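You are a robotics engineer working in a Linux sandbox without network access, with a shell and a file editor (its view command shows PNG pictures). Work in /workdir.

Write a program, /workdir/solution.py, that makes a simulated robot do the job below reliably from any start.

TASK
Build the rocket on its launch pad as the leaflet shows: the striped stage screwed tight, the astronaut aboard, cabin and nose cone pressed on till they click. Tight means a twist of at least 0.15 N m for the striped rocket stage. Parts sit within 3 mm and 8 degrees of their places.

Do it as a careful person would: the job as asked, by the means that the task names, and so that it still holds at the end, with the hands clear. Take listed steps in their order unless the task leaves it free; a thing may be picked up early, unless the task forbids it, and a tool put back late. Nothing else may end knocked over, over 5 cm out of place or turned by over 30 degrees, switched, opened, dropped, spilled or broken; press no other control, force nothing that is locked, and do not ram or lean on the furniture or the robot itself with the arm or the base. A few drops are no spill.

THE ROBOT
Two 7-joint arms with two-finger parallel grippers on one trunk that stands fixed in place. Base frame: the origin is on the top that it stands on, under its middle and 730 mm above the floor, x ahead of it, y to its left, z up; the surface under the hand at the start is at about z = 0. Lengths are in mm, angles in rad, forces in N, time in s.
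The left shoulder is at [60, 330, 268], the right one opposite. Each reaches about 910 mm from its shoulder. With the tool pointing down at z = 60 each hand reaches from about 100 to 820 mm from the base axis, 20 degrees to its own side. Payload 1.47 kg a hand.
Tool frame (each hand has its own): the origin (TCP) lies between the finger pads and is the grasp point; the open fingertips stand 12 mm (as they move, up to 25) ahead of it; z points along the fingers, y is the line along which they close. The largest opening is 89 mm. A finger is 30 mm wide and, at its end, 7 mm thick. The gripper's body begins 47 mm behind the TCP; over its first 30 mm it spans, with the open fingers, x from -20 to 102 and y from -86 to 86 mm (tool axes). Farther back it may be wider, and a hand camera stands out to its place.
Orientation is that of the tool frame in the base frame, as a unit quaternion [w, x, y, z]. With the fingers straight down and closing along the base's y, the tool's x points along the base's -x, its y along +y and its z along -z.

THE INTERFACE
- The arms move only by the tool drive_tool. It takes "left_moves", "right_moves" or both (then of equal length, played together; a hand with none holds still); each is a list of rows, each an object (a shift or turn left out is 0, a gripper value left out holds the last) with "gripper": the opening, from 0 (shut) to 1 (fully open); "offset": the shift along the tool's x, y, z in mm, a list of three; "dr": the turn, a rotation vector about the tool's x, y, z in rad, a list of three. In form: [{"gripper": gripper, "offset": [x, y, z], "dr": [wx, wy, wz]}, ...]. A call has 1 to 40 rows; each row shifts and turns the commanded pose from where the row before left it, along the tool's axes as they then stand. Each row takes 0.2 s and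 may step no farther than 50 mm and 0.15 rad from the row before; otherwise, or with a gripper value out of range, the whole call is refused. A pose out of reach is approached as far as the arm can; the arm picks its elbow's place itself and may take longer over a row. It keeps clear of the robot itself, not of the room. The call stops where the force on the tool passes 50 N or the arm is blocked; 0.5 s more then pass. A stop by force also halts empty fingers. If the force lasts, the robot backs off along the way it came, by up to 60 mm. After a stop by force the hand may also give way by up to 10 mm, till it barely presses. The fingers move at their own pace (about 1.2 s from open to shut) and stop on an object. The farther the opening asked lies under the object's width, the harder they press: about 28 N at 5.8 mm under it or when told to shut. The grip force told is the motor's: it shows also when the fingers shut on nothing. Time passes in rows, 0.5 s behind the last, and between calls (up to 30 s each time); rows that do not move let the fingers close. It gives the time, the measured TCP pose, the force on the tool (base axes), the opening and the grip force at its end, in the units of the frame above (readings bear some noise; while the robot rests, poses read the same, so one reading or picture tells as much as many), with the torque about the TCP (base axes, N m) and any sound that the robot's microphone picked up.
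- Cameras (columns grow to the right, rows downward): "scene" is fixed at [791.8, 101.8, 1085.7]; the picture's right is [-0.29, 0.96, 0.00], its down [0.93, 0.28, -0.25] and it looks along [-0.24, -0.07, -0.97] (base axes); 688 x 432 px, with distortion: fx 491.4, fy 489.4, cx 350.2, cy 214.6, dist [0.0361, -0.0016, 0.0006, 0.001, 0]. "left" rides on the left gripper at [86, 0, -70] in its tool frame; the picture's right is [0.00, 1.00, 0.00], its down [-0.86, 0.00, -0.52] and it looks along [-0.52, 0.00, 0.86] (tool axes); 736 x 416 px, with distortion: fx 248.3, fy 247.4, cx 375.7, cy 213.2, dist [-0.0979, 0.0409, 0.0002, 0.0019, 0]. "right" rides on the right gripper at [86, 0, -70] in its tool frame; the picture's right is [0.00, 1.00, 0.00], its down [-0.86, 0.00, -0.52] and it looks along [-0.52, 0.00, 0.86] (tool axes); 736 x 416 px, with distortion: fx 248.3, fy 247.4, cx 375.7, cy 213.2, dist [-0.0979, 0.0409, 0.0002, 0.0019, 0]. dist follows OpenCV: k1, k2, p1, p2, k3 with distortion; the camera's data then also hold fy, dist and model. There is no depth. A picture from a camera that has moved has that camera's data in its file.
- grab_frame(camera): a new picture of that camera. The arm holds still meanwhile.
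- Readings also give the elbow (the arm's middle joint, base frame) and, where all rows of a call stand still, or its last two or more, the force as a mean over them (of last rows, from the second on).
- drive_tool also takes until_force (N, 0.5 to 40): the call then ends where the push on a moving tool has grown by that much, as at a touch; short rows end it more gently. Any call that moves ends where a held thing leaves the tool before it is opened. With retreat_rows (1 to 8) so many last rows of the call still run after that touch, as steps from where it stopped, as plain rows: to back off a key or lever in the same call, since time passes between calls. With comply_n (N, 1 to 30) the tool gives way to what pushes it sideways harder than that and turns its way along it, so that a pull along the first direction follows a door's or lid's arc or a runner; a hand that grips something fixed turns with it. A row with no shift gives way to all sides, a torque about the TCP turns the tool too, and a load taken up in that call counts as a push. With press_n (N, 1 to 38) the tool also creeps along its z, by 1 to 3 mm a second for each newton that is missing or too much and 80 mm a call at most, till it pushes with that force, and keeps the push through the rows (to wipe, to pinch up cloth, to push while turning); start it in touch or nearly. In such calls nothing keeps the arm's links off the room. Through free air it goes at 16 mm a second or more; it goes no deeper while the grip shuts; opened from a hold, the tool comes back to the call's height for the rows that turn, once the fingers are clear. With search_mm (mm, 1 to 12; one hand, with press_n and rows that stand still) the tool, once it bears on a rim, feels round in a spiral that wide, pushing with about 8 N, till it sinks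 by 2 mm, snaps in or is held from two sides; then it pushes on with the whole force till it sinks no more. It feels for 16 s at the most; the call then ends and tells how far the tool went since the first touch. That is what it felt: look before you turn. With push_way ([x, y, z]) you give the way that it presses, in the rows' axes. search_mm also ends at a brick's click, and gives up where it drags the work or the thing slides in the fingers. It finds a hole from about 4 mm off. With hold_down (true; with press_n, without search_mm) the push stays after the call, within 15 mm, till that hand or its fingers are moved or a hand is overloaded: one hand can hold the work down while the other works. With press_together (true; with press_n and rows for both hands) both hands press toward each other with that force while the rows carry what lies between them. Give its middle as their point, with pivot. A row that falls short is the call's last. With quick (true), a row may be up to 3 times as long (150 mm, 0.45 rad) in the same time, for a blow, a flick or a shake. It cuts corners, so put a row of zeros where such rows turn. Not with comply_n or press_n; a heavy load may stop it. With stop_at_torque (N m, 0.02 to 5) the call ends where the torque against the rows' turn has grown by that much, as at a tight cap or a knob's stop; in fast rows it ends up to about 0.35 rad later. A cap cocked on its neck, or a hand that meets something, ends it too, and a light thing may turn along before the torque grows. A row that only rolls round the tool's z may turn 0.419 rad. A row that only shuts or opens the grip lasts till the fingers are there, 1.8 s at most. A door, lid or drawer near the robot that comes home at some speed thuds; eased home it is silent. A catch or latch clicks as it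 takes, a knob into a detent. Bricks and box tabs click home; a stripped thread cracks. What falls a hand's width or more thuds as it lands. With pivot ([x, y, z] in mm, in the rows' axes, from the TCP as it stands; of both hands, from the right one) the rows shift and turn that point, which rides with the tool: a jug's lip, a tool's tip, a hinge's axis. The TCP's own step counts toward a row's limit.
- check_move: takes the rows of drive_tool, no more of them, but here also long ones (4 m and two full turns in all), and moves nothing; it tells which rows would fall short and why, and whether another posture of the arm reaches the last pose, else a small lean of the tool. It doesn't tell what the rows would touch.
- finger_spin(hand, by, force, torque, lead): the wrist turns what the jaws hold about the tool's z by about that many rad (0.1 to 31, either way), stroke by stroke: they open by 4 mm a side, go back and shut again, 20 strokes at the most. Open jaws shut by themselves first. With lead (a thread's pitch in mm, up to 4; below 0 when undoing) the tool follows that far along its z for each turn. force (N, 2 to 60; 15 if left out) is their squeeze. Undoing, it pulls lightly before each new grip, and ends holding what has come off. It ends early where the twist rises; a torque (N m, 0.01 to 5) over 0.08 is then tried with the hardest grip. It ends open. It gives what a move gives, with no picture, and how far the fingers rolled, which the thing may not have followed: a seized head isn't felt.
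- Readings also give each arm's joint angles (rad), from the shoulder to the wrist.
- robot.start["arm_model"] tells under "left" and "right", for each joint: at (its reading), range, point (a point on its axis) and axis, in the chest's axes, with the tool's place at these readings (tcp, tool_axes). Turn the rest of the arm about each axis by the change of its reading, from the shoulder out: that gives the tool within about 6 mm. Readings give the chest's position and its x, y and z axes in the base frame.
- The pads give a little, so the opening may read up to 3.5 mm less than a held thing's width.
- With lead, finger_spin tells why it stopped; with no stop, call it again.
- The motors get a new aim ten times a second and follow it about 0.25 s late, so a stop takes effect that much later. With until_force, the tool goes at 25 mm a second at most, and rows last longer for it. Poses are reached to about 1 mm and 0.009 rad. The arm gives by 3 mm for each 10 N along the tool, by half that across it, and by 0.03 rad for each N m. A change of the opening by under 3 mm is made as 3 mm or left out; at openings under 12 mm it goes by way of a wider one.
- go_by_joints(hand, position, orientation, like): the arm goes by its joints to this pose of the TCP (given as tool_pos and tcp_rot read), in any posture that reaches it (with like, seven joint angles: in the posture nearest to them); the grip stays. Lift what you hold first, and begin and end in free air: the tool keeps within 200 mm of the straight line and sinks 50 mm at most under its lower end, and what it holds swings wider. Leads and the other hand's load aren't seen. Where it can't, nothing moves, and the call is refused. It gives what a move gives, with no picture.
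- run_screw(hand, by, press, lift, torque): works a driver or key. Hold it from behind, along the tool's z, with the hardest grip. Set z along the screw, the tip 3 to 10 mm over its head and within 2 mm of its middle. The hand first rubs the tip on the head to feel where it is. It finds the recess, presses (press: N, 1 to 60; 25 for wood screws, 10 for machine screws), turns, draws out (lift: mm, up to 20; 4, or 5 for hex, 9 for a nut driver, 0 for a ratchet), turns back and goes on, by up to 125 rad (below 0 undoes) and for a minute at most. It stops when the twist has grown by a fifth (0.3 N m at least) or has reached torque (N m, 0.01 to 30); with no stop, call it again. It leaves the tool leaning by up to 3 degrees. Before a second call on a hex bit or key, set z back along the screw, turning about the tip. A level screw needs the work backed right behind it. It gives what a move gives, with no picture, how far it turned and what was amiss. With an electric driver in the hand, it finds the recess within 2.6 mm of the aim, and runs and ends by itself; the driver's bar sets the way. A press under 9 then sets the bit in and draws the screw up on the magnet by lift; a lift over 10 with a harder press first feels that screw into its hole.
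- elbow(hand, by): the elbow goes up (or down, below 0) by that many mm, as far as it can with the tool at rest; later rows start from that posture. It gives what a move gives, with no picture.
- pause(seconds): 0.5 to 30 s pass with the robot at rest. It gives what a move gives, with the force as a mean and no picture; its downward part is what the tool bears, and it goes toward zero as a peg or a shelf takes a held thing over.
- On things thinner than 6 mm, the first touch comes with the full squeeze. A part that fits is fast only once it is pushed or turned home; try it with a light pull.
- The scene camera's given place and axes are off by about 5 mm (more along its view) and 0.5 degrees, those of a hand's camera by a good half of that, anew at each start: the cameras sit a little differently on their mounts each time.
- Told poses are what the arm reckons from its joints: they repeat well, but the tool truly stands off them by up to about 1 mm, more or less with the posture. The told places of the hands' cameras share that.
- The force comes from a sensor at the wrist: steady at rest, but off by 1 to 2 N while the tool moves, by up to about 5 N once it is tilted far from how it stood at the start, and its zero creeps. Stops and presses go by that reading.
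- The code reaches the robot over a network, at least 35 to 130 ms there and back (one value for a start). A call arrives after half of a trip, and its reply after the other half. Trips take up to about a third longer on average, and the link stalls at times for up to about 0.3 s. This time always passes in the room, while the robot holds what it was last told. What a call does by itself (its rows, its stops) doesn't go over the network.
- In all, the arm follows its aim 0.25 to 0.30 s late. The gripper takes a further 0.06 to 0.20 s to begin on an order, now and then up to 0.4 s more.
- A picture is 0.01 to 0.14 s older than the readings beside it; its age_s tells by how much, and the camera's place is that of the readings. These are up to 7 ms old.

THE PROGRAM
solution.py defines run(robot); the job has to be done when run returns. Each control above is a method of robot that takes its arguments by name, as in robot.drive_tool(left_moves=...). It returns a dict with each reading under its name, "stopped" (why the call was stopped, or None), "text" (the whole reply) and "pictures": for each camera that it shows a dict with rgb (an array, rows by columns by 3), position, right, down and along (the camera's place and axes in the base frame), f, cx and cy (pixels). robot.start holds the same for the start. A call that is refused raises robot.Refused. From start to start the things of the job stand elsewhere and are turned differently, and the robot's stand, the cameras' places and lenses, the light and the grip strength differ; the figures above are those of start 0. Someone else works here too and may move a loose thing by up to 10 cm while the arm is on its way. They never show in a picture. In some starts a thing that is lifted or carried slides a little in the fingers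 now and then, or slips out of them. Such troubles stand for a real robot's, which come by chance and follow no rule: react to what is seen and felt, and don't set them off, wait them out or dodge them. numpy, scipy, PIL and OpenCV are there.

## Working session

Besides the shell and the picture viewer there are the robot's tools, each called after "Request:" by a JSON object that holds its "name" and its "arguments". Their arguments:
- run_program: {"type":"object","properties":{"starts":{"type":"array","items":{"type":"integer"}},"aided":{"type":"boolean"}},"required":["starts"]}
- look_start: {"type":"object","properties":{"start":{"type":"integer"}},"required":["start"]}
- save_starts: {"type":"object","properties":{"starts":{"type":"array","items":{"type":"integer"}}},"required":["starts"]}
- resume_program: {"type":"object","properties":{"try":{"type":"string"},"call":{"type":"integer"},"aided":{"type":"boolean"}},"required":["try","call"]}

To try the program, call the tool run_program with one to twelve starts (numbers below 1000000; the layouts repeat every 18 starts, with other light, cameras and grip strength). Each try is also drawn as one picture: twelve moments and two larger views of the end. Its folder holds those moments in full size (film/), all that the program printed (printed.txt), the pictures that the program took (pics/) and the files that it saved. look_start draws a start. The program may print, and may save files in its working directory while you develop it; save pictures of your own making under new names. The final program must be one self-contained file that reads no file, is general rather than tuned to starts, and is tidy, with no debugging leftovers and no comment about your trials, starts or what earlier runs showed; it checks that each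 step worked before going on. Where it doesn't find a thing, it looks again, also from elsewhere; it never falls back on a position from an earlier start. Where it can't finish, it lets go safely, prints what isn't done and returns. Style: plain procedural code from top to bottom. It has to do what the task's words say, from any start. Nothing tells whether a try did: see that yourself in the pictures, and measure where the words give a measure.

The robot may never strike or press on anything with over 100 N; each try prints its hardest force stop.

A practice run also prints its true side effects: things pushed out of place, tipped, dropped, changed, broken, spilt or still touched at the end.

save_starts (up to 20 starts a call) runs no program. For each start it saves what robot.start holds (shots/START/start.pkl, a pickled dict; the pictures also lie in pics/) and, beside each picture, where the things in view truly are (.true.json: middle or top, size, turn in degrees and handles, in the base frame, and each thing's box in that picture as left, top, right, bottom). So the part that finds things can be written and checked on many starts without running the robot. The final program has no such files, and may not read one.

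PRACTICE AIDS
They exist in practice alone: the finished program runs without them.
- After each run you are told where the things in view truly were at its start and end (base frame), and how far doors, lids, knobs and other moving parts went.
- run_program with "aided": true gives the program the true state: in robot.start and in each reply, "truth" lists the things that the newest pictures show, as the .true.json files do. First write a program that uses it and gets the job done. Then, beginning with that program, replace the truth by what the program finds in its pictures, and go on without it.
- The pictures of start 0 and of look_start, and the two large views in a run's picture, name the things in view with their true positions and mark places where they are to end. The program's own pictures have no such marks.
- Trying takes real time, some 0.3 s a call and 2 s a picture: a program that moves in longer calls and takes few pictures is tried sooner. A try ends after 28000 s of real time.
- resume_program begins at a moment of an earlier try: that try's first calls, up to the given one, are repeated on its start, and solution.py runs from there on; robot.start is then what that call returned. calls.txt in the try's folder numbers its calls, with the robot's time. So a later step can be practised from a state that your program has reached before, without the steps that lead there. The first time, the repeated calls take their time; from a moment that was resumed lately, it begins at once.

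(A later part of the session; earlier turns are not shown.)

```bash
cd /workdir && cat src/f_look.py src/h_grasp.py src/j_build.py src/z_dev.py
```

```text
# ------------------------------------------------------------------------------------- looking

def pose_of(name):
    return STATE["things"][name]["pose"]


def middle_of(name):
    return carry(pose_of(name), STATE["things"][name]["shape"]["middle"])


def solids(but=(), near=None, within=400):
    """The things that may hide something, as hidden() takes them."""
    return [(thing["shape"], thing["pose"], 0.5) for name, thing in STATE["things"].items()
            if name not in but and (near is None or np.linalg.norm(middle_of(name) - near) < within + thing["shape"]["radius"])]


def calibrate(hand, views):
    """Finds how a hand's camera sits on its mount, from views of the pad from several sides."""
    pad = STATE["things"]["pad"]
    slack = np.r_[20, 20, 0.7, 0.002, 0.002, 0.5, 4, 4, 4, 0.008, 0.008, 0.008, [0.3] * 3 * len(views)]
    gone = np.zeros(len(slack))
    for reach in (12, 8, 5, 3, 2, 2, 1.5, 1.5):
        origin, rows, values = pad["pose"][:3, 3], [np.diag(1 / slack)], [-gone / slack]
        for k, view in enumerate(views):
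            camera, own = camera_pose(view), slice(12 + 3 * k, 15 + 3 * k)
            points, tangents = seen_outline(view, pad["shape"], pad["pose"], solids(["pad"], origin, 150))
            block, value = edge_rows(view, points + gone[own], tangents, reach, origin)
            along, about = block[:, :3], block[:, 3:] + np.cross(origin - camera[:3, 3], block[:, :3])
            rows.append(np.hstack([block, -along @ camera[:3, :3], -about @ camera[:3, :3], np.zeros((len(block), 3 * len(views)))]))
            rows[-1][:, own] = along
            values.append(value)
        step = np.linalg.lstsq(np.vstack(rows), np.concatenate(values), rcond=None)[0]
        pad["pose"], gone = moved(pad["pose"], step[:6], origin), gone + step
        STATE["mount error"][hand] = STATE["mount error"][hand] @ frame(step[6:9], turn(step[9:12]))


def visit(hand, choices, least=15):
    """Goes to the easiest of some tool poses. Gives its index, or None if none can be reached."""
    targets, costs = postures(hand, choices, load=load_of(hand), least=least)
    costs += 0.15 * np.abs(targets - joint_angles(hand)).max(1)
    for k in np.argsort(costs)[:5]:
        if np.isfinite(costs[k]) and plan_travel(hand, choices[k], targets[k]):
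            travel(hand, choices[k], targets[k])
            return k
    return None


def park(hand):
    """Takes a hand out of the other's way."""
    side = 1 if hand == "left" else -1
    if side * STATE["aim"][hand][1, 3] < 400 or STATE["aim"][hand][2, 3] < 280:
        visit(hand, [pointing_down((x, side * y, z), np.pi + side * 0.3) for x in (340, 400) for y in (430, 480) for z in (320, 380)])


def study_pad(hand):
    """Looks at the pad from all round."""
    middle = pose_of("pad")[:3, 3] + 40 * Z
    facing = heading(STATE["chest"] + STATE["arms"][hand]["point"][0] - middle)
    views = []
    for turned, distance, pitch in ((-2.0, 260, 0.1), (-1.0, 200, 0.35), (0, 215, -0.15), (1.0, 260, 0.45), (2.0, 215, 0.0)):
        if visit(hand, [looking_at(middle, distance + more, facing + turned * less, pitch) for more in (0, 40) for less in (1, 0.85)]) is not None:
            views.append(snap(hand))
    calibrate(hand, views)
    return views


# ------------------------------------------------------------------------------------ handling

# For each kind of part: the point that the pads take it by, its width there, how far the
# fingertips go past that point, and the tool's leans from the part's axis when it is put on.
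GRIPS = {
    "nozzle": ((0, 0, 4), 41.5, 2, (0,)),
    "tail": ((0, 0, 30), 48, 11, (0,)),
    "fin": ((29, 0, 39), 4, 11, (0,)),
    "ring": ((0, 0, 5), 52, 3, (0,)),
    "stage": ((0, 0, 36), 48, 12, (0,)),
    "cabin": ((0, 0, 24), 48, 11, (0,)),
    "astronaut": ((0, 0, 37), 16, 6, (0,)),
    "nose": ((0, 0, 13), 55, 12, (0, 0.7, 0.9, 1.1, 1.3, 1.45)),
}


def grasp_pose(kind, azimuth, lean):
    """A tool pose in the part's frame. A lean above 0 puts the camera nearer to the part's top."""
    point, width, bite, _ = GRIPS[kind]
    return pointing_down(point, azimuth, lean) @ shift(z=bite - finger_reach(width))


def turns_of(kind):
    """The turns about its axis that leave a kind of part as it was."""
    return {"fin": [0.0], "tail": np.arange(4) * np.pi / 2}.get(kind, np.arange(16) * np.pi / 8)


def refit(name, views, slack=(20, 20, 20, 0.5, 0.5, 0.5), axes=np.eye(3), reaches=(5, 3, 2, 1.5)):
    thing = STATE["things"][name]
    thing["pose"] = fit(thing["shape"], thing["pose"], views, reaches, slack, axes, solids([name], middle_of(name), 150))


def inspect(hand, name):
    """Two close views of a thing, from two sides."""
    middle, views = middle_of(name), []
    facing = heading(STATE["chest"] + STATE["arms"][hand]["point"][0] - middle)
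    for side in (1, -1):
        if visit(hand, [looking_at(middle, distance, facing + side * turned, pitch)
                        for distance in (175, 230) for turned in (0.8, 1.4) for pitch in (-0.1, 0.3)]) is not None:
            views.append(snap(hand))
    refit(name, views, reaches=(10, 6, 4, 2.5, 1.5, 1.5))
    return views


def plan_grasp(hand, name, seat):
    """The easiest grasp that also lets the hand put the part on its seat: cost, grasp and posture."""
    thing = STATE["things"][name]
    kind, pose = thing["kind"], thing["pose"]
    _, width, _, leans = GRIPS[kind]
    upright = pose[:3, :3].T @ Z
    azimuths = (0, np.pi) if kind == "fin" else heading(upright) + np.arange(24) * np.pi / 12
    grasps = [grasp_pose(kind, azimuth, lean) for azimuth in azimuths for lean in leans]
    grasps = [grasp for grasp in grasps if (pose @ grasp)[2, 2] < -0.4]
    if not grasps:
        return np.inf, None, None
    sweep = shift(z=finger_reach(width) - finger_reach(width + 16))
    joints, costs = postures(hand, [pose @ grasp @ sweep for grasp in grasps], width + 16, spare=[name], least=0.3)
    costs += [6 * abs((pose @ grasp)[2, 1]) + 3 * (1 + (pose @ grasp)[2, 2]) for grasp in grasps]
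    if kind == "fin":
        costs += [0, 2.5]
    best = np.inf, None, None
    for k in np.argsort(costs)[:8]:
        if costs[k] < best[0]:
            way = straight_way(hand, joints[k], pose @ grasps[k] @ shift(z=-45))
            if way is not None and clearance(hand, way, width + 16, spare=[name]) > 0.3:
                goals = [shift(z=25 * (kind == "nozzle")) @ seat @ spin(angle) @ grasps[k] for angle in turns_of(kind)]
                total = costs[k] + postures(hand, goals, width, spare=[name], least=0.3)[1].min()
                best = min(best, (total, grasps[k], way[-1]), key=lambda plan: plan[0])
    return best


def look_in_hand(hand):
    """Measures how the part sits in the fingers. Gives the view."""
    view, name = snap(hand), STATE["held"][hand]
    thing, tool = STATE["things"][name], view["tool"]
    expected = thing["pose"] = tool @ thing["in hand"]
    roll = {"fin": 0.004}.get(thing["kind"], 0.1)
    refit(name, [view], (8, 0.5, 8, 0.02, 0.3, roll), tool[:3, :3], (8, 5, 3, 2, 1.5))
    show('in hand, free', inverse(tool) @ thing["pose"] @ inverse(thing["in hand"]))
    corners = thing["shape"]["corners"]
    slid = np.abs(project(view, carry(thing["pose"], corners)) - project(view, carry(expected, corners))).max()
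    print('   slid px', round(slid, 1))
    if slid < 4:
        thing["pose"] = expected
        refit(name, [view], (0.3, 0.2, 0.08, 0.004, 0.003, roll), tool[:3, :3], (2.5, 1.5))
        show('in hand, tight', inverse(tool) @ thing["pose"] @ inverse(thing["in hand"]))
    thing["in hand"] = inverse(tool) @ thing["pose"]
    return view


def fetch(name, seat):
    """Picks a part up. Gives the hand that holds it."""
    thing = STATE["things"][name]
    width = GRIPS[thing["kind"]][1]
    costs = {}
    for hand in HANDS:
        other = HANDS[hand == "left"]
        costs[hand] = np.linalg.norm(middle_of(name) - STATE["arms"][hand]["point"][0])
    hand = min(costs, key=costs.get)
    park(HANDS[hand == "left"])
    set_gap(hand, FULL_GAP)
    views = inspect(hand, name)
    show('seen ' + name, thing["pose"])
    cost, grasp, posture = plan_grasp(hand, name, seat)
    if grasp is None:
        raise Trouble(f"no grasp for the {name}")
    print('   grasp cost', cost)
    set_gap(hand, width + 16)
    travel(hand, thing["pose"] @ grasp @ shift(z=-45), posture)
    before = thing["pose"]
    refit(name, views + [snap(hand)] * 2, reaches=(3, 2, 1.5))
    show('close', thing["pose"], before)
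    drive(hand, thing["pose"] @ grasp @ shift(z=-25))
    drive(hand, thing["pose"] @ grasp, 5, until_force=8)
    gap = set_gap(hand, 0)
    print('   gripped', name, gap, STATE["now"][hand + "_wrist_force"], STATE["now"][hand + "_gripper_force"])
    STATE["held"][hand], thing["in hand"] = name, inverse(grasp)
    drive(hand, shift(z=35) @ STATE["aim"][hand], 12)
    look_in_hand(hand)
    return hand


# ------------------------------------------------------------------------------------ building

# For each part: the part that guides it, its seat in that part's frame, and how far over the seat it enters.
SEATS = {
    "nozzle": ("pad", shift(z=12), 92),
    "tail": ("pad", shift(z=36), 68),
    "fin": ("tail", shift(13.45, 0, -17), 39),
    "ring": ("pad", shift(z=80), 24),
    "stage": ("pad", shift(z=90), 14),
    "cabin": ("stage", shift(z=50), 7),
    "astronaut": ("cabin", shift(z=12), 28),
    "nose": ("cabin", shift(z=32.7), 26),
}


def seat_of(kind, angle=0.0):
    base, seat, _ = SEATS[kind]
    return pose_of(base) @ spin(angle) @ seat


def bring(hand, name, slot):
    """Carries the held part over its seat and measures both there. Gives the tool's pose at the seat."""
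    thing = STATE["things"][name]
    base, _, entry = SEATS[thing["kind"]]
    angles = turns_of(thing["kind"]) + np.array(slot)
    hovers = [shift(z=entry + 14) @ seat_of(thing["kind"], angle) @ inverse(thing["in hand"]) for angle in angles]
    k = visit(hand, hovers, 3)
    if k is None:
        raise Trouble(f"can't bring the {name} to the rocket")
    view = look_in_hand(hand)
    before = pose_of(base)
    refit(base, [view], (3, 3, 0.15, 0.001, 0.001, 0.01), reaches=(3, 2, 1.5))
    show('base ' + base, inverse(frame(before[:3, 3])) @ pose_of(base) @ inverse(frame(axes=before[:3, :3])))
    return seat_of(thing["kind"], angles[k]) @ inverse(thing["in hand"])


def let_go(hand, pose=None):
    name = STATE["held"][hand]
    thing = STATE["things"][name]
    thing["pose"] = told_pose(hand) @ thing["in hand"] if pose is None else pose
    set_gap(hand, GRIPS[thing["kind"]][1] + 14)
    STATE["held"][hand] = None
    drive(hand, STATE["aim"][hand] @ shift(z=-45), 15)

# ---- development wrapper (not part of the final program)
import pickle, time as _time, traceback
np.set_printoptions(precision=2, suppress=True, linewidth=200)
_SHOTS = []
_snap = snap
def snap(camera, tag=''):
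    r = STATE["robot"].grab_frame(camera=camera); pic = r["pictures"][camera]
    import sys
    _SHOTS.append(dict(pic, tag=tag or sys._getframe(1).f_code.co_name, hand=camera, gap={h: finger_gap(h) for h in HANDS}, truth=r.get('truth'),
                       things={n: t['pose'].copy() for n, t in STATE['things'].items()}, held=dict(STATE['held']), time=STATE['now']['time_s'],
                       cal={k: v.copy() for k, v in STATE['mount error'].items()}, aim={h: told_pose(h) for h in HANDS}, joints={h: joint_angles(h) for h in HANDS}, arms=STATE['arms'], chest=STATE['chest']))
    if r.get('truth'): STATE['truth'] = r['truth']
    return make_view(pic, camera, finger_gap(camera) if camera in HANDS else None)
_act = act
def act(control, **a):
    r = _act(control, **a)
    h = a.get('hand') or ('left' if 'left_moves' in a else 'right')
    extra = [l for l in r['text'].split('\n') if not l.startswith(('time_s', 'left_', 'right_', 'chest', 'left joints', 'right joints', 'hardest', 'stops so'))]
    if extra or VERBOSE:
        print('   .', r['time_s'], control, h, {k: v for k, v in a.items() if 'moves' not in k and k not in ('hand', 'position', 'orientation', 'like')} or '', r[h + '_tool_pos'], 'F', r[h + '_wrist_force'], 'gap', r[h + '_finger_gap'], ' | '.join(extra)[:330])
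    return r
VERBOSE = False
def truth_things(names=None):
    fins = 0
    for t in STATE['robot'].start['truth']:
        n = t['name']; kind = [k for k, w in dict(pad='pad', nozzle='nozzle', tail='tail', ring='locking', fin='rocket fin', astronaut='astro', stage='stage', cabin='cabin', nose='nose', leaflet='leaflet').items() if w in n] or [n]
        kind = kind[0]
        if kind not in SHAPES or (names and kind not in names): continue
        s = SHAPES[kind]; name = kind
        if kind == 'fin': fins += 1; name = f'fin {fins}'
        pose = shift(*t['centre']) @ spin(np.radians(t['yaw'])) @ shift(*-s['middle'])
        STATE['things'][name] = dict(kind=kind, shape=s, pose=pose, tilt=t['tilt'])
def checkpoint(tag):
    import os
    os.makedirs('/workdir/ckpt', exist_ok=True)
    act('pause', seconds=0.5)
    keep = {k: v for k, v in STATE.items() if k not in ('robot', 'now', 'truth')}
    keep['things'] = {n: {k: v for k, v in t.items() if k not in ('shape', 'views')} for n, t in STATE['things'].items()}
    keep['odd'] = {n: t['shape'] for n, t in STATE['things'].items() if t['kind'] not in SHAPES}
    keep['tag'] = tag
    pickle.dump(keep, open('/workdir/ckpt/%s.pkl' % _key(STATE['now']), 'wb'))
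    print('== checkpoint', tag, 'time', STATE['now']['time_s'], 'call', _CALLS[0])
    STATE['calls'] = _CALLS[0]
def _key(r):
    return '%.1f_%.0f_%.0f' % (r['time_s'], r['left_elbow'][0] // 1e9 + r['left_tool_pos'][0], r['right_tool_pos'][0])
def resumed(robot):
    if robot.start['time_s'] < 1: return None
    import glob
    files = glob.glob('/workdir/ckpt/%.1f_*.pkl' % robot.start['time_s'])
    off = lambda f: abs(float(f[:-4].split('_')[1]) - robot.start['left_tool_pos'][0]) + abs(float(f[:-4].split('_')[2]) - robot.start['right_tool_pos'][0])
    keep = pickle.load(open(min(files, key=off), 'rb'))
    STATE.update(keep, robot=robot, now=robot.start)
    for n, t in STATE['things'].items(): t['shape'] = SHAPES.get(t['kind']) or keep['odd'][n]
    return keep['tag']
_CALLS = [0]
class _Counting:
    def __init__(self, robot): self.robot, self.start = robot, robot.start
    def __getattr__(self, name):
        f = getattr(self.robot, name)
        if name == 'Refused': return f
        def call(**a):
            _CALLS[0] += 1
            return f(**a)
        return call
def show(tag, pose, ref=None):
    p = pose if ref is None else inverse(ref) @ pose
    print('  ', tag, p[:3, 3], 'rot deg', np.degrees(turn_vector(p[:3, :3])))
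_run = run
def run(robot):
    t0 = _time.time(); c0 = _time.process_time()
    try: _run(_Counting(robot))
    finally:
        pickle.dump(_SHOTS, open('shots.pkl', 'wb'))
        print('real', round(_time.time() - t0), 'cpu', round(_time.process_time() - c0), 'pictures', len(_SHOTS))
```

```bash
cd /workdir && cat src/x3.py src/x4.py src/x5.py src/x6.py; cat tmp/dev.py tmp/t8.py tmp/t9.py tmp/tab.py
```

```text
def show_off(hand, name):
    other = HANDS[hand == 'left']; side = 1 if hand == 'left' else -1
    thing = STATE['things'][name]
    yaw0 = np.pi
    for dy in (0, 0.9):
        travel(hand, pointing_down((540, side * 120, 330), yaw0 + dy))
        c = carry(STATE['aim'][hand] @ thing['in hand'], thing['shape']['middle'])
        for pitch in (-1.0, -1.5) if dy == 0 else (-1.5,):
            if visit(other, [looking_at(c, d, side * np.pi / 2 + t, pitch) for d in (200, 220) for t in (-.3, 0, .3)], 8) is not None:
                thing['pose'] = told_pose(hand) @ thing['in hand']
                snap(other, 'side ' + name)
    park(other)

def put(name, slot=0.0, off=False):
    global VERBOSE
    thing = STATE['things'][name]; kind = thing['kind']
    hand = fetch(name, seat_of(kind, slot))
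    if off: show_off(hand, name)
    goal = bring(hand, name, slot)
    VERBOSE = True
    drive(hand, shift(z=SEATS[kind][2] + 3) @ goal, 6)
    end = shift(z=25 if kind == 'nozzle' else -1.5) @ goal
    r = drive(hand, end, 4, until_force=7)
    show('left over', shift(*(told_pose(hand) - goal)[:3, 3]))
    snap(hand)
    if kind == 'stage':
        STATE['goal'] = goal; STATE['hand'] = hand
        return
    if (told_pose(hand) - end)[2, 3] > 4:
        drive(hand, STATE['aim'][hand], press_n=10, search_mm=3)
        show('after search', shift(*(told_pose(hand) - goal)[:3, 3]))
        r = drive(hand, shift(z=(end - STATE['aim'][hand])[2, 3]) @ STATE['aim'][hand], 4, until_force=7)
        show('left over', shift(*(told_pose(hand) - goal)[:3, 3]))
    VERBOSE = False
    seat = goal @ thing['in hand']
    let_go(hand, seat)
    snap(hand)

def run(robot):
    at = resumed(robot)
    for name, slot in [('fin 2', np.pi / 2), ('fin 3', np.pi), ('fin 4', -np.pi / 2), ('ring', 0), ('stage', 0)]:
        print('=====', name)
        put(name, slot, name in ('fin 2', 'stage'))
        checkpoint(name)

def measure(hand):
    v = snap(hand); t = STATE['things']['stage']
    print('   ', [(x['name'][:8], x['centre'], x['yaw']) for x in STATE['truth'] if x['name'][:3] in ('str', 'lau')], 'T', STATE['now'][hand + '_wrist_torque'], 'aim', STATE['aim'][hand][:3, 3])

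def roll_of(hand):
    return joint_angles(hand)[6] * np.sign(np.dot(STATE['arms'][hand]['axis'][6], STATE['arms'][hand]['tool_axes'][2]))

def roll(hand, angle, twist, lead=0, **o):
    for part in range(2):
        r = drive(hand, STATE['aim'][hand] @ spin(angle / 2) @ shift(z=lead * angle / 4 / np.pi), twist=twist, **o)
        if r['stopped']: break
    return r

def run(robot):
    global VERBOSE
    at = resumed(robot); VERBOSE = True
    hand = STATE['hand']; STATE['tare'][hand] = np.array([.3, -.8, 0, .14, .04, 0])
    measure(hand)
    for k in range(8):
        bear_down(hand, 10)
        r = roll(hand, 2.6 - roll_of(hand), 0.1, 1.25, stop_at_torque=0.08)
        measure(hand)
        if r['stopped']: break
        bear_down(hand, 0, 1)
        set_gap(hand, 62)
        roll(hand, -2.6 - roll_of(hand), 0.4)
        set_gap(hand, 0)
    bear_down(hand, 15)
    for k in range(20):
        r = drive(hand, STATE['aim'][hand] @ spin(0.02), twist=0.011)
        print('      T', felt(hand), 'yaw', np.degrees(heading(told_pose(hand)[:3, 0])))
        if abs(felt(hand)[5]) > 0.3: break
    measure(hand)
    set_gap(hand, 62)
    measure(hand)
    drive(hand, shift(z=60) @ STATE['aim'][hand]); STATE['held'][hand] = None
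    STATE['things']['stage']['pose'] = seat_of('stage')
    checkpoint('screwed')

def track_rocket(views, reaches=(10, 6, 4, 2.5, 1.5)):
    before = pose_of('pad')
    refit('pad', views, (10, 10, 0.15, 0.001, 0.001, 0.1), reaches=reaches)
    for name, thing in STATE['things'].items():
        if thing.get('mounted'): thing['pose'] = pose_of('pad') @ inverse(before) @ thing['pose']
    show('pad moved', pose_of('pad'), before)

def press_home(name):
    global VERBOSE
    top, gap = dict(cabin=(40, 38), nose=(69.4, 0))[name]
    hand = 'left'
    set_gap(hand, gap)
    touch = [pose_of(name) @ pointing_down((0, 0, top), a) @ shift(0, 3.5 * (gap == 0), -finger_reach(gap)) for a in np.arange(8) * np.pi / 4]
    k = visit(hand, [shift(z=12) @ t for t in touch], 5)
    VERBOSE = True; tare(hand); clicks = STATE['clicks']
    drive(hand, shift(z=-5) @ touch[k], 3, until_force=4)
    for f in (9, 15, 21, 27, 33, 38, 42):
        bear_down(hand, f, 2)
        show('left over', shift(*(told_pose(hand) - touch[k])[:3, 3]))
        if STATE['clicks'] > clicks: break
    bear_down(hand, 0, 1)
    drive(hand, shift(z=20) @ STATE['aim'][hand], 10)
    VERBOSE = False

def put(name):
    global VERBOSE
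    thing = STATE['things'][name]; kind = thing['kind']
    hand = fetch(name, seat_of(kind))
    goal = bring(hand, name, 0)
    print('   q', joint_angles(hand), 'tool z', goal[:3, 2])
    VERBOSE = True
    tare(hand)
    drive(hand, shift(z=SEATS[kind][2] + 3) @ goal, 6)
    r = drive(hand, shift(z=-1.5) @ goal, 2, until_force=4)
    show('left over', shift(*(told_pose(hand) - goal)[:3, 3]))
    snap(hand)
    VERBOSE = False
    seat = goal @ thing['in hand']
    let_go(hand, seat); thing['mounted'] = True
    snap(hand)
    if name == 'nose': checkpoint('nose on'); press_home(name)
    refit(name, inspect(hand, name))
    show('seated ' + name, thing['pose'], seat)

def run(robot):
    at = resumed(robot)
    if at == 'screwed':
        for n in ('nozzle', 'tail', 'ring', 'stage', 'fin 1', 'fin 2', 'fin 3', 'fin 4'): STATE['things'][n]['mounted'] = True
        d = shift(452 - 457, 14 - 16) @ pose_of('pad') @ spin(np.radians(-6)) @ inverse(pose_of('pad'))
        for n, t in STATE['things'].items():
            if t.get('mounted') or n == 'pad': t['pose'] = d @ t['pose']
        track_rocket([snap('right')])
    if at == 'cabin': press_home('cabin')
    for name in ('cabin', 'astronaut', 'nose'):
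        if STATE['things'][name].get('mounted'): continue
        print('=====', name)
        if name == 'nose':
            views = inspect('left', 'nose'); t = STATE['things']['nose']; c = np.array([396., 404, 31]); best = []
            for a in np.arange(12) * np.pi / 6:
                p = fit(t['shape'], shift(*c) @ spin(a) @ spin(np.radians(115), Y) @ shift(z=-34.6), views, (10, 6, 4, 2.5, 1.5))
                m = [match_edges(v, *seen_outline(v, t['shape'], p), 1.5)[2] for v in views]
                best.append((np.concatenate(m).mean(), p))
            print([round(b[0], 2) for b in best]); t['pose'] = max(best, key=lambda b: b[0])[1]
        put(name)
        checkpoint(name)

def run(robot):
    begin(robot)
    for hand in HANDS:
        set_gap(hand, 0)
        drive(hand, shift(z=max(0, 350 - STATE['aim'][hand][2, 3])) @ STATE['aim'][hand])
    for hand in HANDS: park(hand)
    for hand, side in zip(HANDS, (1, -1)):
        for x, y, yaw, pitch in ((540, 20, np.pi - 0.55, 0.3), (330, 230, -np.pi / 2, 0.35), (520, 340, np.pi, 0.35)):
            k = visit(hand, [looking_at((x, side * y, 0), d, side * yaw, pitch) for d in (450, 480)])
            print(hand, k, STATE['aim'][hand][:3, 3], joint_angles(hand))
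            if k is not None: snap(hand, 'survey')
        park(hand)
    snap('scene', 'survey')
    pickle.dump(robot.start['truth'], open('truth0.pkl', 'wb'))
import pickle,time,sys
import glob
for f in sorted(glob.glob('/workdir/src/[a-m]_*.py')): exec(compile(open(f).read(),f,'exec'))
np.set_printoptions(precision=2,suppress=True,linewidth=170)
def load(run):
    sh=pickle.load(open(f'/workdir/runs/{run}/shots.pkl','rb'))
    out=[]
    for s in sh:
        v=make_view(s,s['hand'],s['gap'].get(s['hand']));v['tag']=s['tag'];v['truth']=s.get('truth');v['raw']=s['rgb'];v['gap']=s['gap'].get(s['hand']);out.append(v)
    return out
def truth(v,name):
    return [t for t in v['truth'] if name in t['name']]
def draw(v,things,size=330,half=None,others=(),at=None,label=''):
    shape,pose=things[0]
    c=project(v,carry(pose,shape['middle']) if at is None else np.array(at,float))
    if half is None: half=np.abs(project(v,carry(pose,shape['corners']))-c).max()*1.25
    k=size/(2*half)
    M=np.array([[k,0,size/2-k*c[0]],[0,k,size/2-k*c[1]]])
    im=cv2.warpAffine(np.ascontiguousarray(v['raw'][...,::-1]),M,(size,size),flags=cv2.INTER_CUBIC)
    for shape,pose in things:
        P,T=seen_outline(v,shape,pose,others)
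        if len(P)==0: continue
        g,d,cl=match_edges(v,P,T,2)
        for p,dd,cc in zip(project(v,P)@M[:,:2].T+M[:,2],d,cl):
            cv2.circle(im,(int(p[0]*16),int(p[1]*16)),14,(0,255,0) if abs(dd)<.8 and cc>.3 else (255,0,255),-1,cv2.LINE_AA,4)
    cv2.putText(im,label,(2,12),0,.42,(0,255,255),1)
    return im
def sheet(ims,cols=4,out='/workdir/tmp/a.png'):
    ims=list(ims)
    while len(ims)%cols: ims.append(np.zeros_like(ims[0]))
    cv2.imwrite(out,np.vstack([np.hstack(ims[i:i+cols]) for i in range(0,len(ims),cols)]))
def dimfit(build,par,groups,fixed=(),cams=False,reaches=(5,4,3,2,2,1.5,1.5),slack=(20,20,20,.5,.5,.5),others=(),psl=2.,vsl=.3):
    """groups: list of [pose, views]; par dict"""
    names=[k for k in par if k not in fixed];p0=dict(par)
    for reach in reaches:
        shape=build(**par);pert=[build(**dict(par,**{k:par[k]+.03})) for k in names]
        nv=sum(len(g[1]) for g in groups)
        n=len(names)+6*len(groups)+12+3*nv;Js=[];rs=[];iv=0;rr=[]
        for gi,(pose,views) in enumerate(groups):
            mid=carry(pose,shape['middle'])
            for v in views:
                P,T=seen_outline(v,shape,pose,others);iv+=1
                if len(P)<5: continue
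                g,d,cl=match_edges(v,P,T,reach);w=cl/(1+(d/(.4*reach))**2)/.6;rr.append(d[cl>.3])
                J=np.zeros((len(P),n));eye=carry(inverse(pose),camera_pose(v)[:3,3]);L=carry(inverse(pose),P)
                for k,sp in enumerate(pert):
                    Q,TQ=outline(sp,eye);D=((L[:,None]-Q[None])**2).sum(-1);j=D.argmin(1)
                    dd=Q[j]-L;dd-=TQ[j]*(dd*TQ[j]).sum(1,keepdims=True);dd[np.linalg.norm(dd,axis=1)>.1]=0
                    J[:,k]=((dd@pose[:3,:3].T)*g).sum(1)/.03
                o=len(names)+6*gi;J[:,o:o+6]=np.c_[g,np.cross(P-mid,g)]
                Cp=camera_pose(v);o=len(names)+6*len(groups)+6*(v['camera']=='right')
                J[:,o:o+6]=-np.c_[g@Cp[:3,:3],np.cross(P-Cp[:3,3],g)@Cp[:3,:3]]
                o=n-3*nv+3*(iv-1);J[:,o:o+3]=g
                Js.append(J*w[:,None]);rs.append(d*w)
        sl=np.r_[[psl]*len(names),list(slack)*len(groups),([5,5,5,.01,.01,.01] if cams else [1e-6]*6)*2,[vsl]*(3*nv)]
        Js.append(np.diag(1/sl));rs.append(np.zeros(n))
        x=np.linalg.lstsq(np.vstack(Js),np.concatenate(rs),rcond=None)[0]
        for k,nm in enumerate(names): par[nm]+=x[k]
        for gi,g in enumerate(groups):
            o=len(names)+6*gi;g[0]=moved(g[0],x[o:o+6],carry(g[0],shape['middle']))
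        for i,h in enumerate(HANDS):
            o=len(names)+6*len(groups)+6*i;STATE['mount error'][h]=STATE['mount error'][h]@frame(x[o:o+3],turn(x[o+3:o+6]))
    print({k:round(float(v),2) for k,v in par.items()},'mad px',round(float(np.median(np.abs(np.concatenate(rr)))),3),'view shifts rms',x[n-3*nv:].reshape(-1,3).std(0))
    for pose,_ in groups: print('  pose',pose[:3,3],'axis',pose[:3,2].round(3),'yaw',round(np.degrees(heading(pose[:3,0])),1))
    if cams:
        for h in HANDS: print(h,STATE['mount error'][h][:3,3],turn_vector(STATE['mount error'][h][:3,:3])*1000)
    return build(**par)
def plane(v,o,u,w,ur,vr,ppm=5,st=10):
    a=np.arange(ur[0],ur[1],1/ppm);b=np.arange(vr[1],vr[0],-1/ppm)
    m=project(v,np.array(o,float)+a[None,:,None]*np.array(u)+b[:,None,None]*np.array(w)).astype(np.float32)
    im=cv2.remap(np.ascontiguousarray(v['raw'][...,::-1]),m[...,0],m[...,1],cv2.INTER_CUBIC)
    for a in range(int(np.ceil(ur[0]/st))*st,ur[1],st):
        x=int((a-ur[0])*ppm);cv2.putText(im,str(a),(x+1,10),0,.35,(0,255,255),1);im[::8,x]=(0,255,255)
    for b in range(int(np.ceil(vr[0]/st))*st,vr[1],st):
        y=min(int((vr[1]-b)*ppm),len(im)-1);cv2.putText(im,str(b),(1,y-1),0,.35,(0,255,255),1);im[y,::8]=(0,255,255)
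    return im
def sideview(v,o,ax=Z,z0=-10):
    d=np.array(o)-camera_pose(v)[:3,3];u=unit(np.cross(d,ax))
    return plane(v,o,u,ax,(-38,38),(z0,z0+76))
def topview(v,o,yaw=0):
    return plane(v,o,level(np.radians(yaw)),level(np.radians(yaw+90)),(-38,38),(-38,38))

def load(run):
    sh=pickle.load(open(glob.glob(f'/workdir/runs/{run}*/shots.pkl')[0],'rb'))
    out=[]
    for s in sh:
        v=make_view(s,s['hand'],s['gap'].get(s['hand']));v.update(tag=s['tag'],truth=s.get('truth'),raw=s['rgb'],gap=s['gap'].get(s['hand']),s=s);out.append(v)
    if 'cal' in sh[-1]: STATE['mount error']=sh[-1]['cal']
    return out
def kind_of(n): return 'fin' if n[:4]=='fin ' and n[4].isdigit() else n
def ls(sh):
    print(' '.join(f"{i}:{v['camera'][0]}:{v['tag']}@{v['s']['time']:.0f}" for i,v in enumerate(sh)))
def crop(v,at,half=70,size=420,label=''):
    c=project(v,np.array(at,float));k=size/(2*half)
    im=cv2.warpAffine(np.ascontiguousarray(v['raw'][...,::-1]),np.array([[k,0,size/2-k*c[0]],[0,k,size/2-k*c[1]]]),(size,size),flags=cv2.INTER_CUBIC)
    cv2.putText(im,label,(2,12),0,.42,(0,255,255),1);return im
def rel(sh,i,j,h):
    v=dict(sh[j]);T=v['tool'] if v['camera']==h else v['s']['aim'][h]
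    D=sh[i]['tool']@inverse(T);v['told']=D@v['told'];v['blockers']=[(a,D@b,c) for a,b,c in v['blockers']];return v
exec(open('/workdir/tmp/dev.py').read())
import json
class R: pass
def fake(n):
    r=R();r.start=pickle.load(open(f'/workdir/shots/{n}/start.pkl','rb'))
    r.start['truth']=json.load(open(f'/workdir/shots/{n}/pics/000_scene.true.json'))['things']
    return r
src=open('/workdir/src/z_dev.py').read()
exec(src[src.index('def truth_things'):src.index('_run = run')])
if __name__=='__main__':
  for n in (0,14):
    STATE['things'].clear();begin(fake(n));truth_things()
    print(list(STATE['things']))
    for h in HANDS:
        print(h,arm_chain(h,joint_angles(h)[None])[0][0][:3,3],told_pose(h)[:3,3],clearance(h,joint_angles(h)[None]))
        pad=STATE['things']['pad']['pose'][:3,3]
        t=time.time()
        goals=[looking_at(pad+40*Z,230,a,p) for p in (0,.4) for a in np.arange(12)*np.pi/6]
        q,c=postures(h,goals);print(c,time.time()-t)
        t=time.time();k=np.argmin(c);p=plan_travel(h,goals[k],q[k]);print(q[k],p and [o[:3,3] for o in p[0]],time.time()-t)
exec(open('/workdir/tmp/dev.py').read())
sh=load(sys.argv[1])
sheet([cv2.resize(v['raw'][...,::-1],(600,340),interpolation=cv2.INTER_AREA) for v in sh],3)
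import json,pickle,numpy as np,cv2
ims=[]
for s in range(18):
    d={}
    print('---',s)
    st=pickle.load(open(f'shots/{s}/start.pkl','rb'))
    print(' L',st['left_tool_pos'],st['left_tcp_rot'],'R',st['right_tool_pos'],st['right_tcp_rot'],'scene',st['scene']['position'] if 'scene' in st else st['pictures']['scene']['position'], st['chest position'])
    seen=set()
    for c in ['scene','left','right']:
        t=json.load(open(f'shots/{s}/pics/000_{c}.true.json'))
        for th in t['things']:
            k=(th['name'],tuple(th['centre']))
            if k in seen: continue
            seen.add(k)
            print('  %-22s'%th['name'],th['centre'],th['size'],th['yaw'],th['tilt'],th['foot_top_z'],c if c!='scene' else '', {a:b for a,b in th.items() if a not in('name','centre','size','yaw','tilt','foot_top_z','box')} or '')
    ims.append(cv2.imread(f'shots/{s}/pics/000_scene.png'))
for k in range(3):
    cv2.imwrite(f'tmp/m{k}.png',np.vstack([np.hstack(ims[k*6+i*2:k*6+i*2+2]) for i in range(3)]))
```

```bash
cd /workdir && python3 tmp/t9.py 015_start14 && cat runs/015_start14/printed.txt | head -60; ls runs/015_start14 runs/015_start14/film; cat runs/015_start14/calls.txt
```

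```text
left 1 [586.28  -8.37 373.56] [ 0.56  0.29  0.02  1.36 -0.02  1.2   0.04]
left 1 [330.   265.55 375.81] [ 0.5  -0.56  0.01  2.13 -0.3   1.73  2.06]
left 1 [555.55 340.   375.81] [-0.02 -0.21  0.    1.96  0.01  1.05 -0.03]
right 1 [586.28   8.37 373.56] [ 0.56  0.28  0.01  1.36 -0.01  1.2   0.02]
right 1 [ 330.   -265.55  375.81] [ 0.5  -0.55  0.01  2.13 -0.3   1.74  2.06]
right 1 [ 555.55 -340.    375.81] [ 0.01 -0.22 -0.02  1.97  0.    1.04 -0.02]
real 32 cpu 0 pictures 7
runs/015_start14:
calls.txt
film
film.png
pics
printed.txt
shots.pkl
solution.py
truth0.pkl

runs/015_start14/film:
00_0s.png
01_5s.png
02_5s.png
03_14s.png
04_19s.png
05_19s.png
06_27s.png
07_27s.png
08_35s.png
09_36s.png
10_36s.png
11_36s.png
1 2.0 s drive_tool
2 2.9 s drive_tool
3 5.0 s drive_tool
4 6.5 s drive_tool
5 9.9 s go_by_joints
6 13.7 s go_by_joints
7 15.9 s go_by_joints
8 16.0 s grab_frame
9 19.2 s go_by_joints
10 19.4 s grab_frame
11 22.6 s go_by_joints
12 22.8 s grab_frame
13 24.1 s go_by_joints
14 26.9 s go_by_joints
15 27.1 s grab_frame
16 31.1 s go_by_joints
17 31.2 s grab_frame
18 34.5 s go_by_joints
19 34.6 s grab_frame
20 36.1 s go_by_joints
21 36.3 s grab_frame
```

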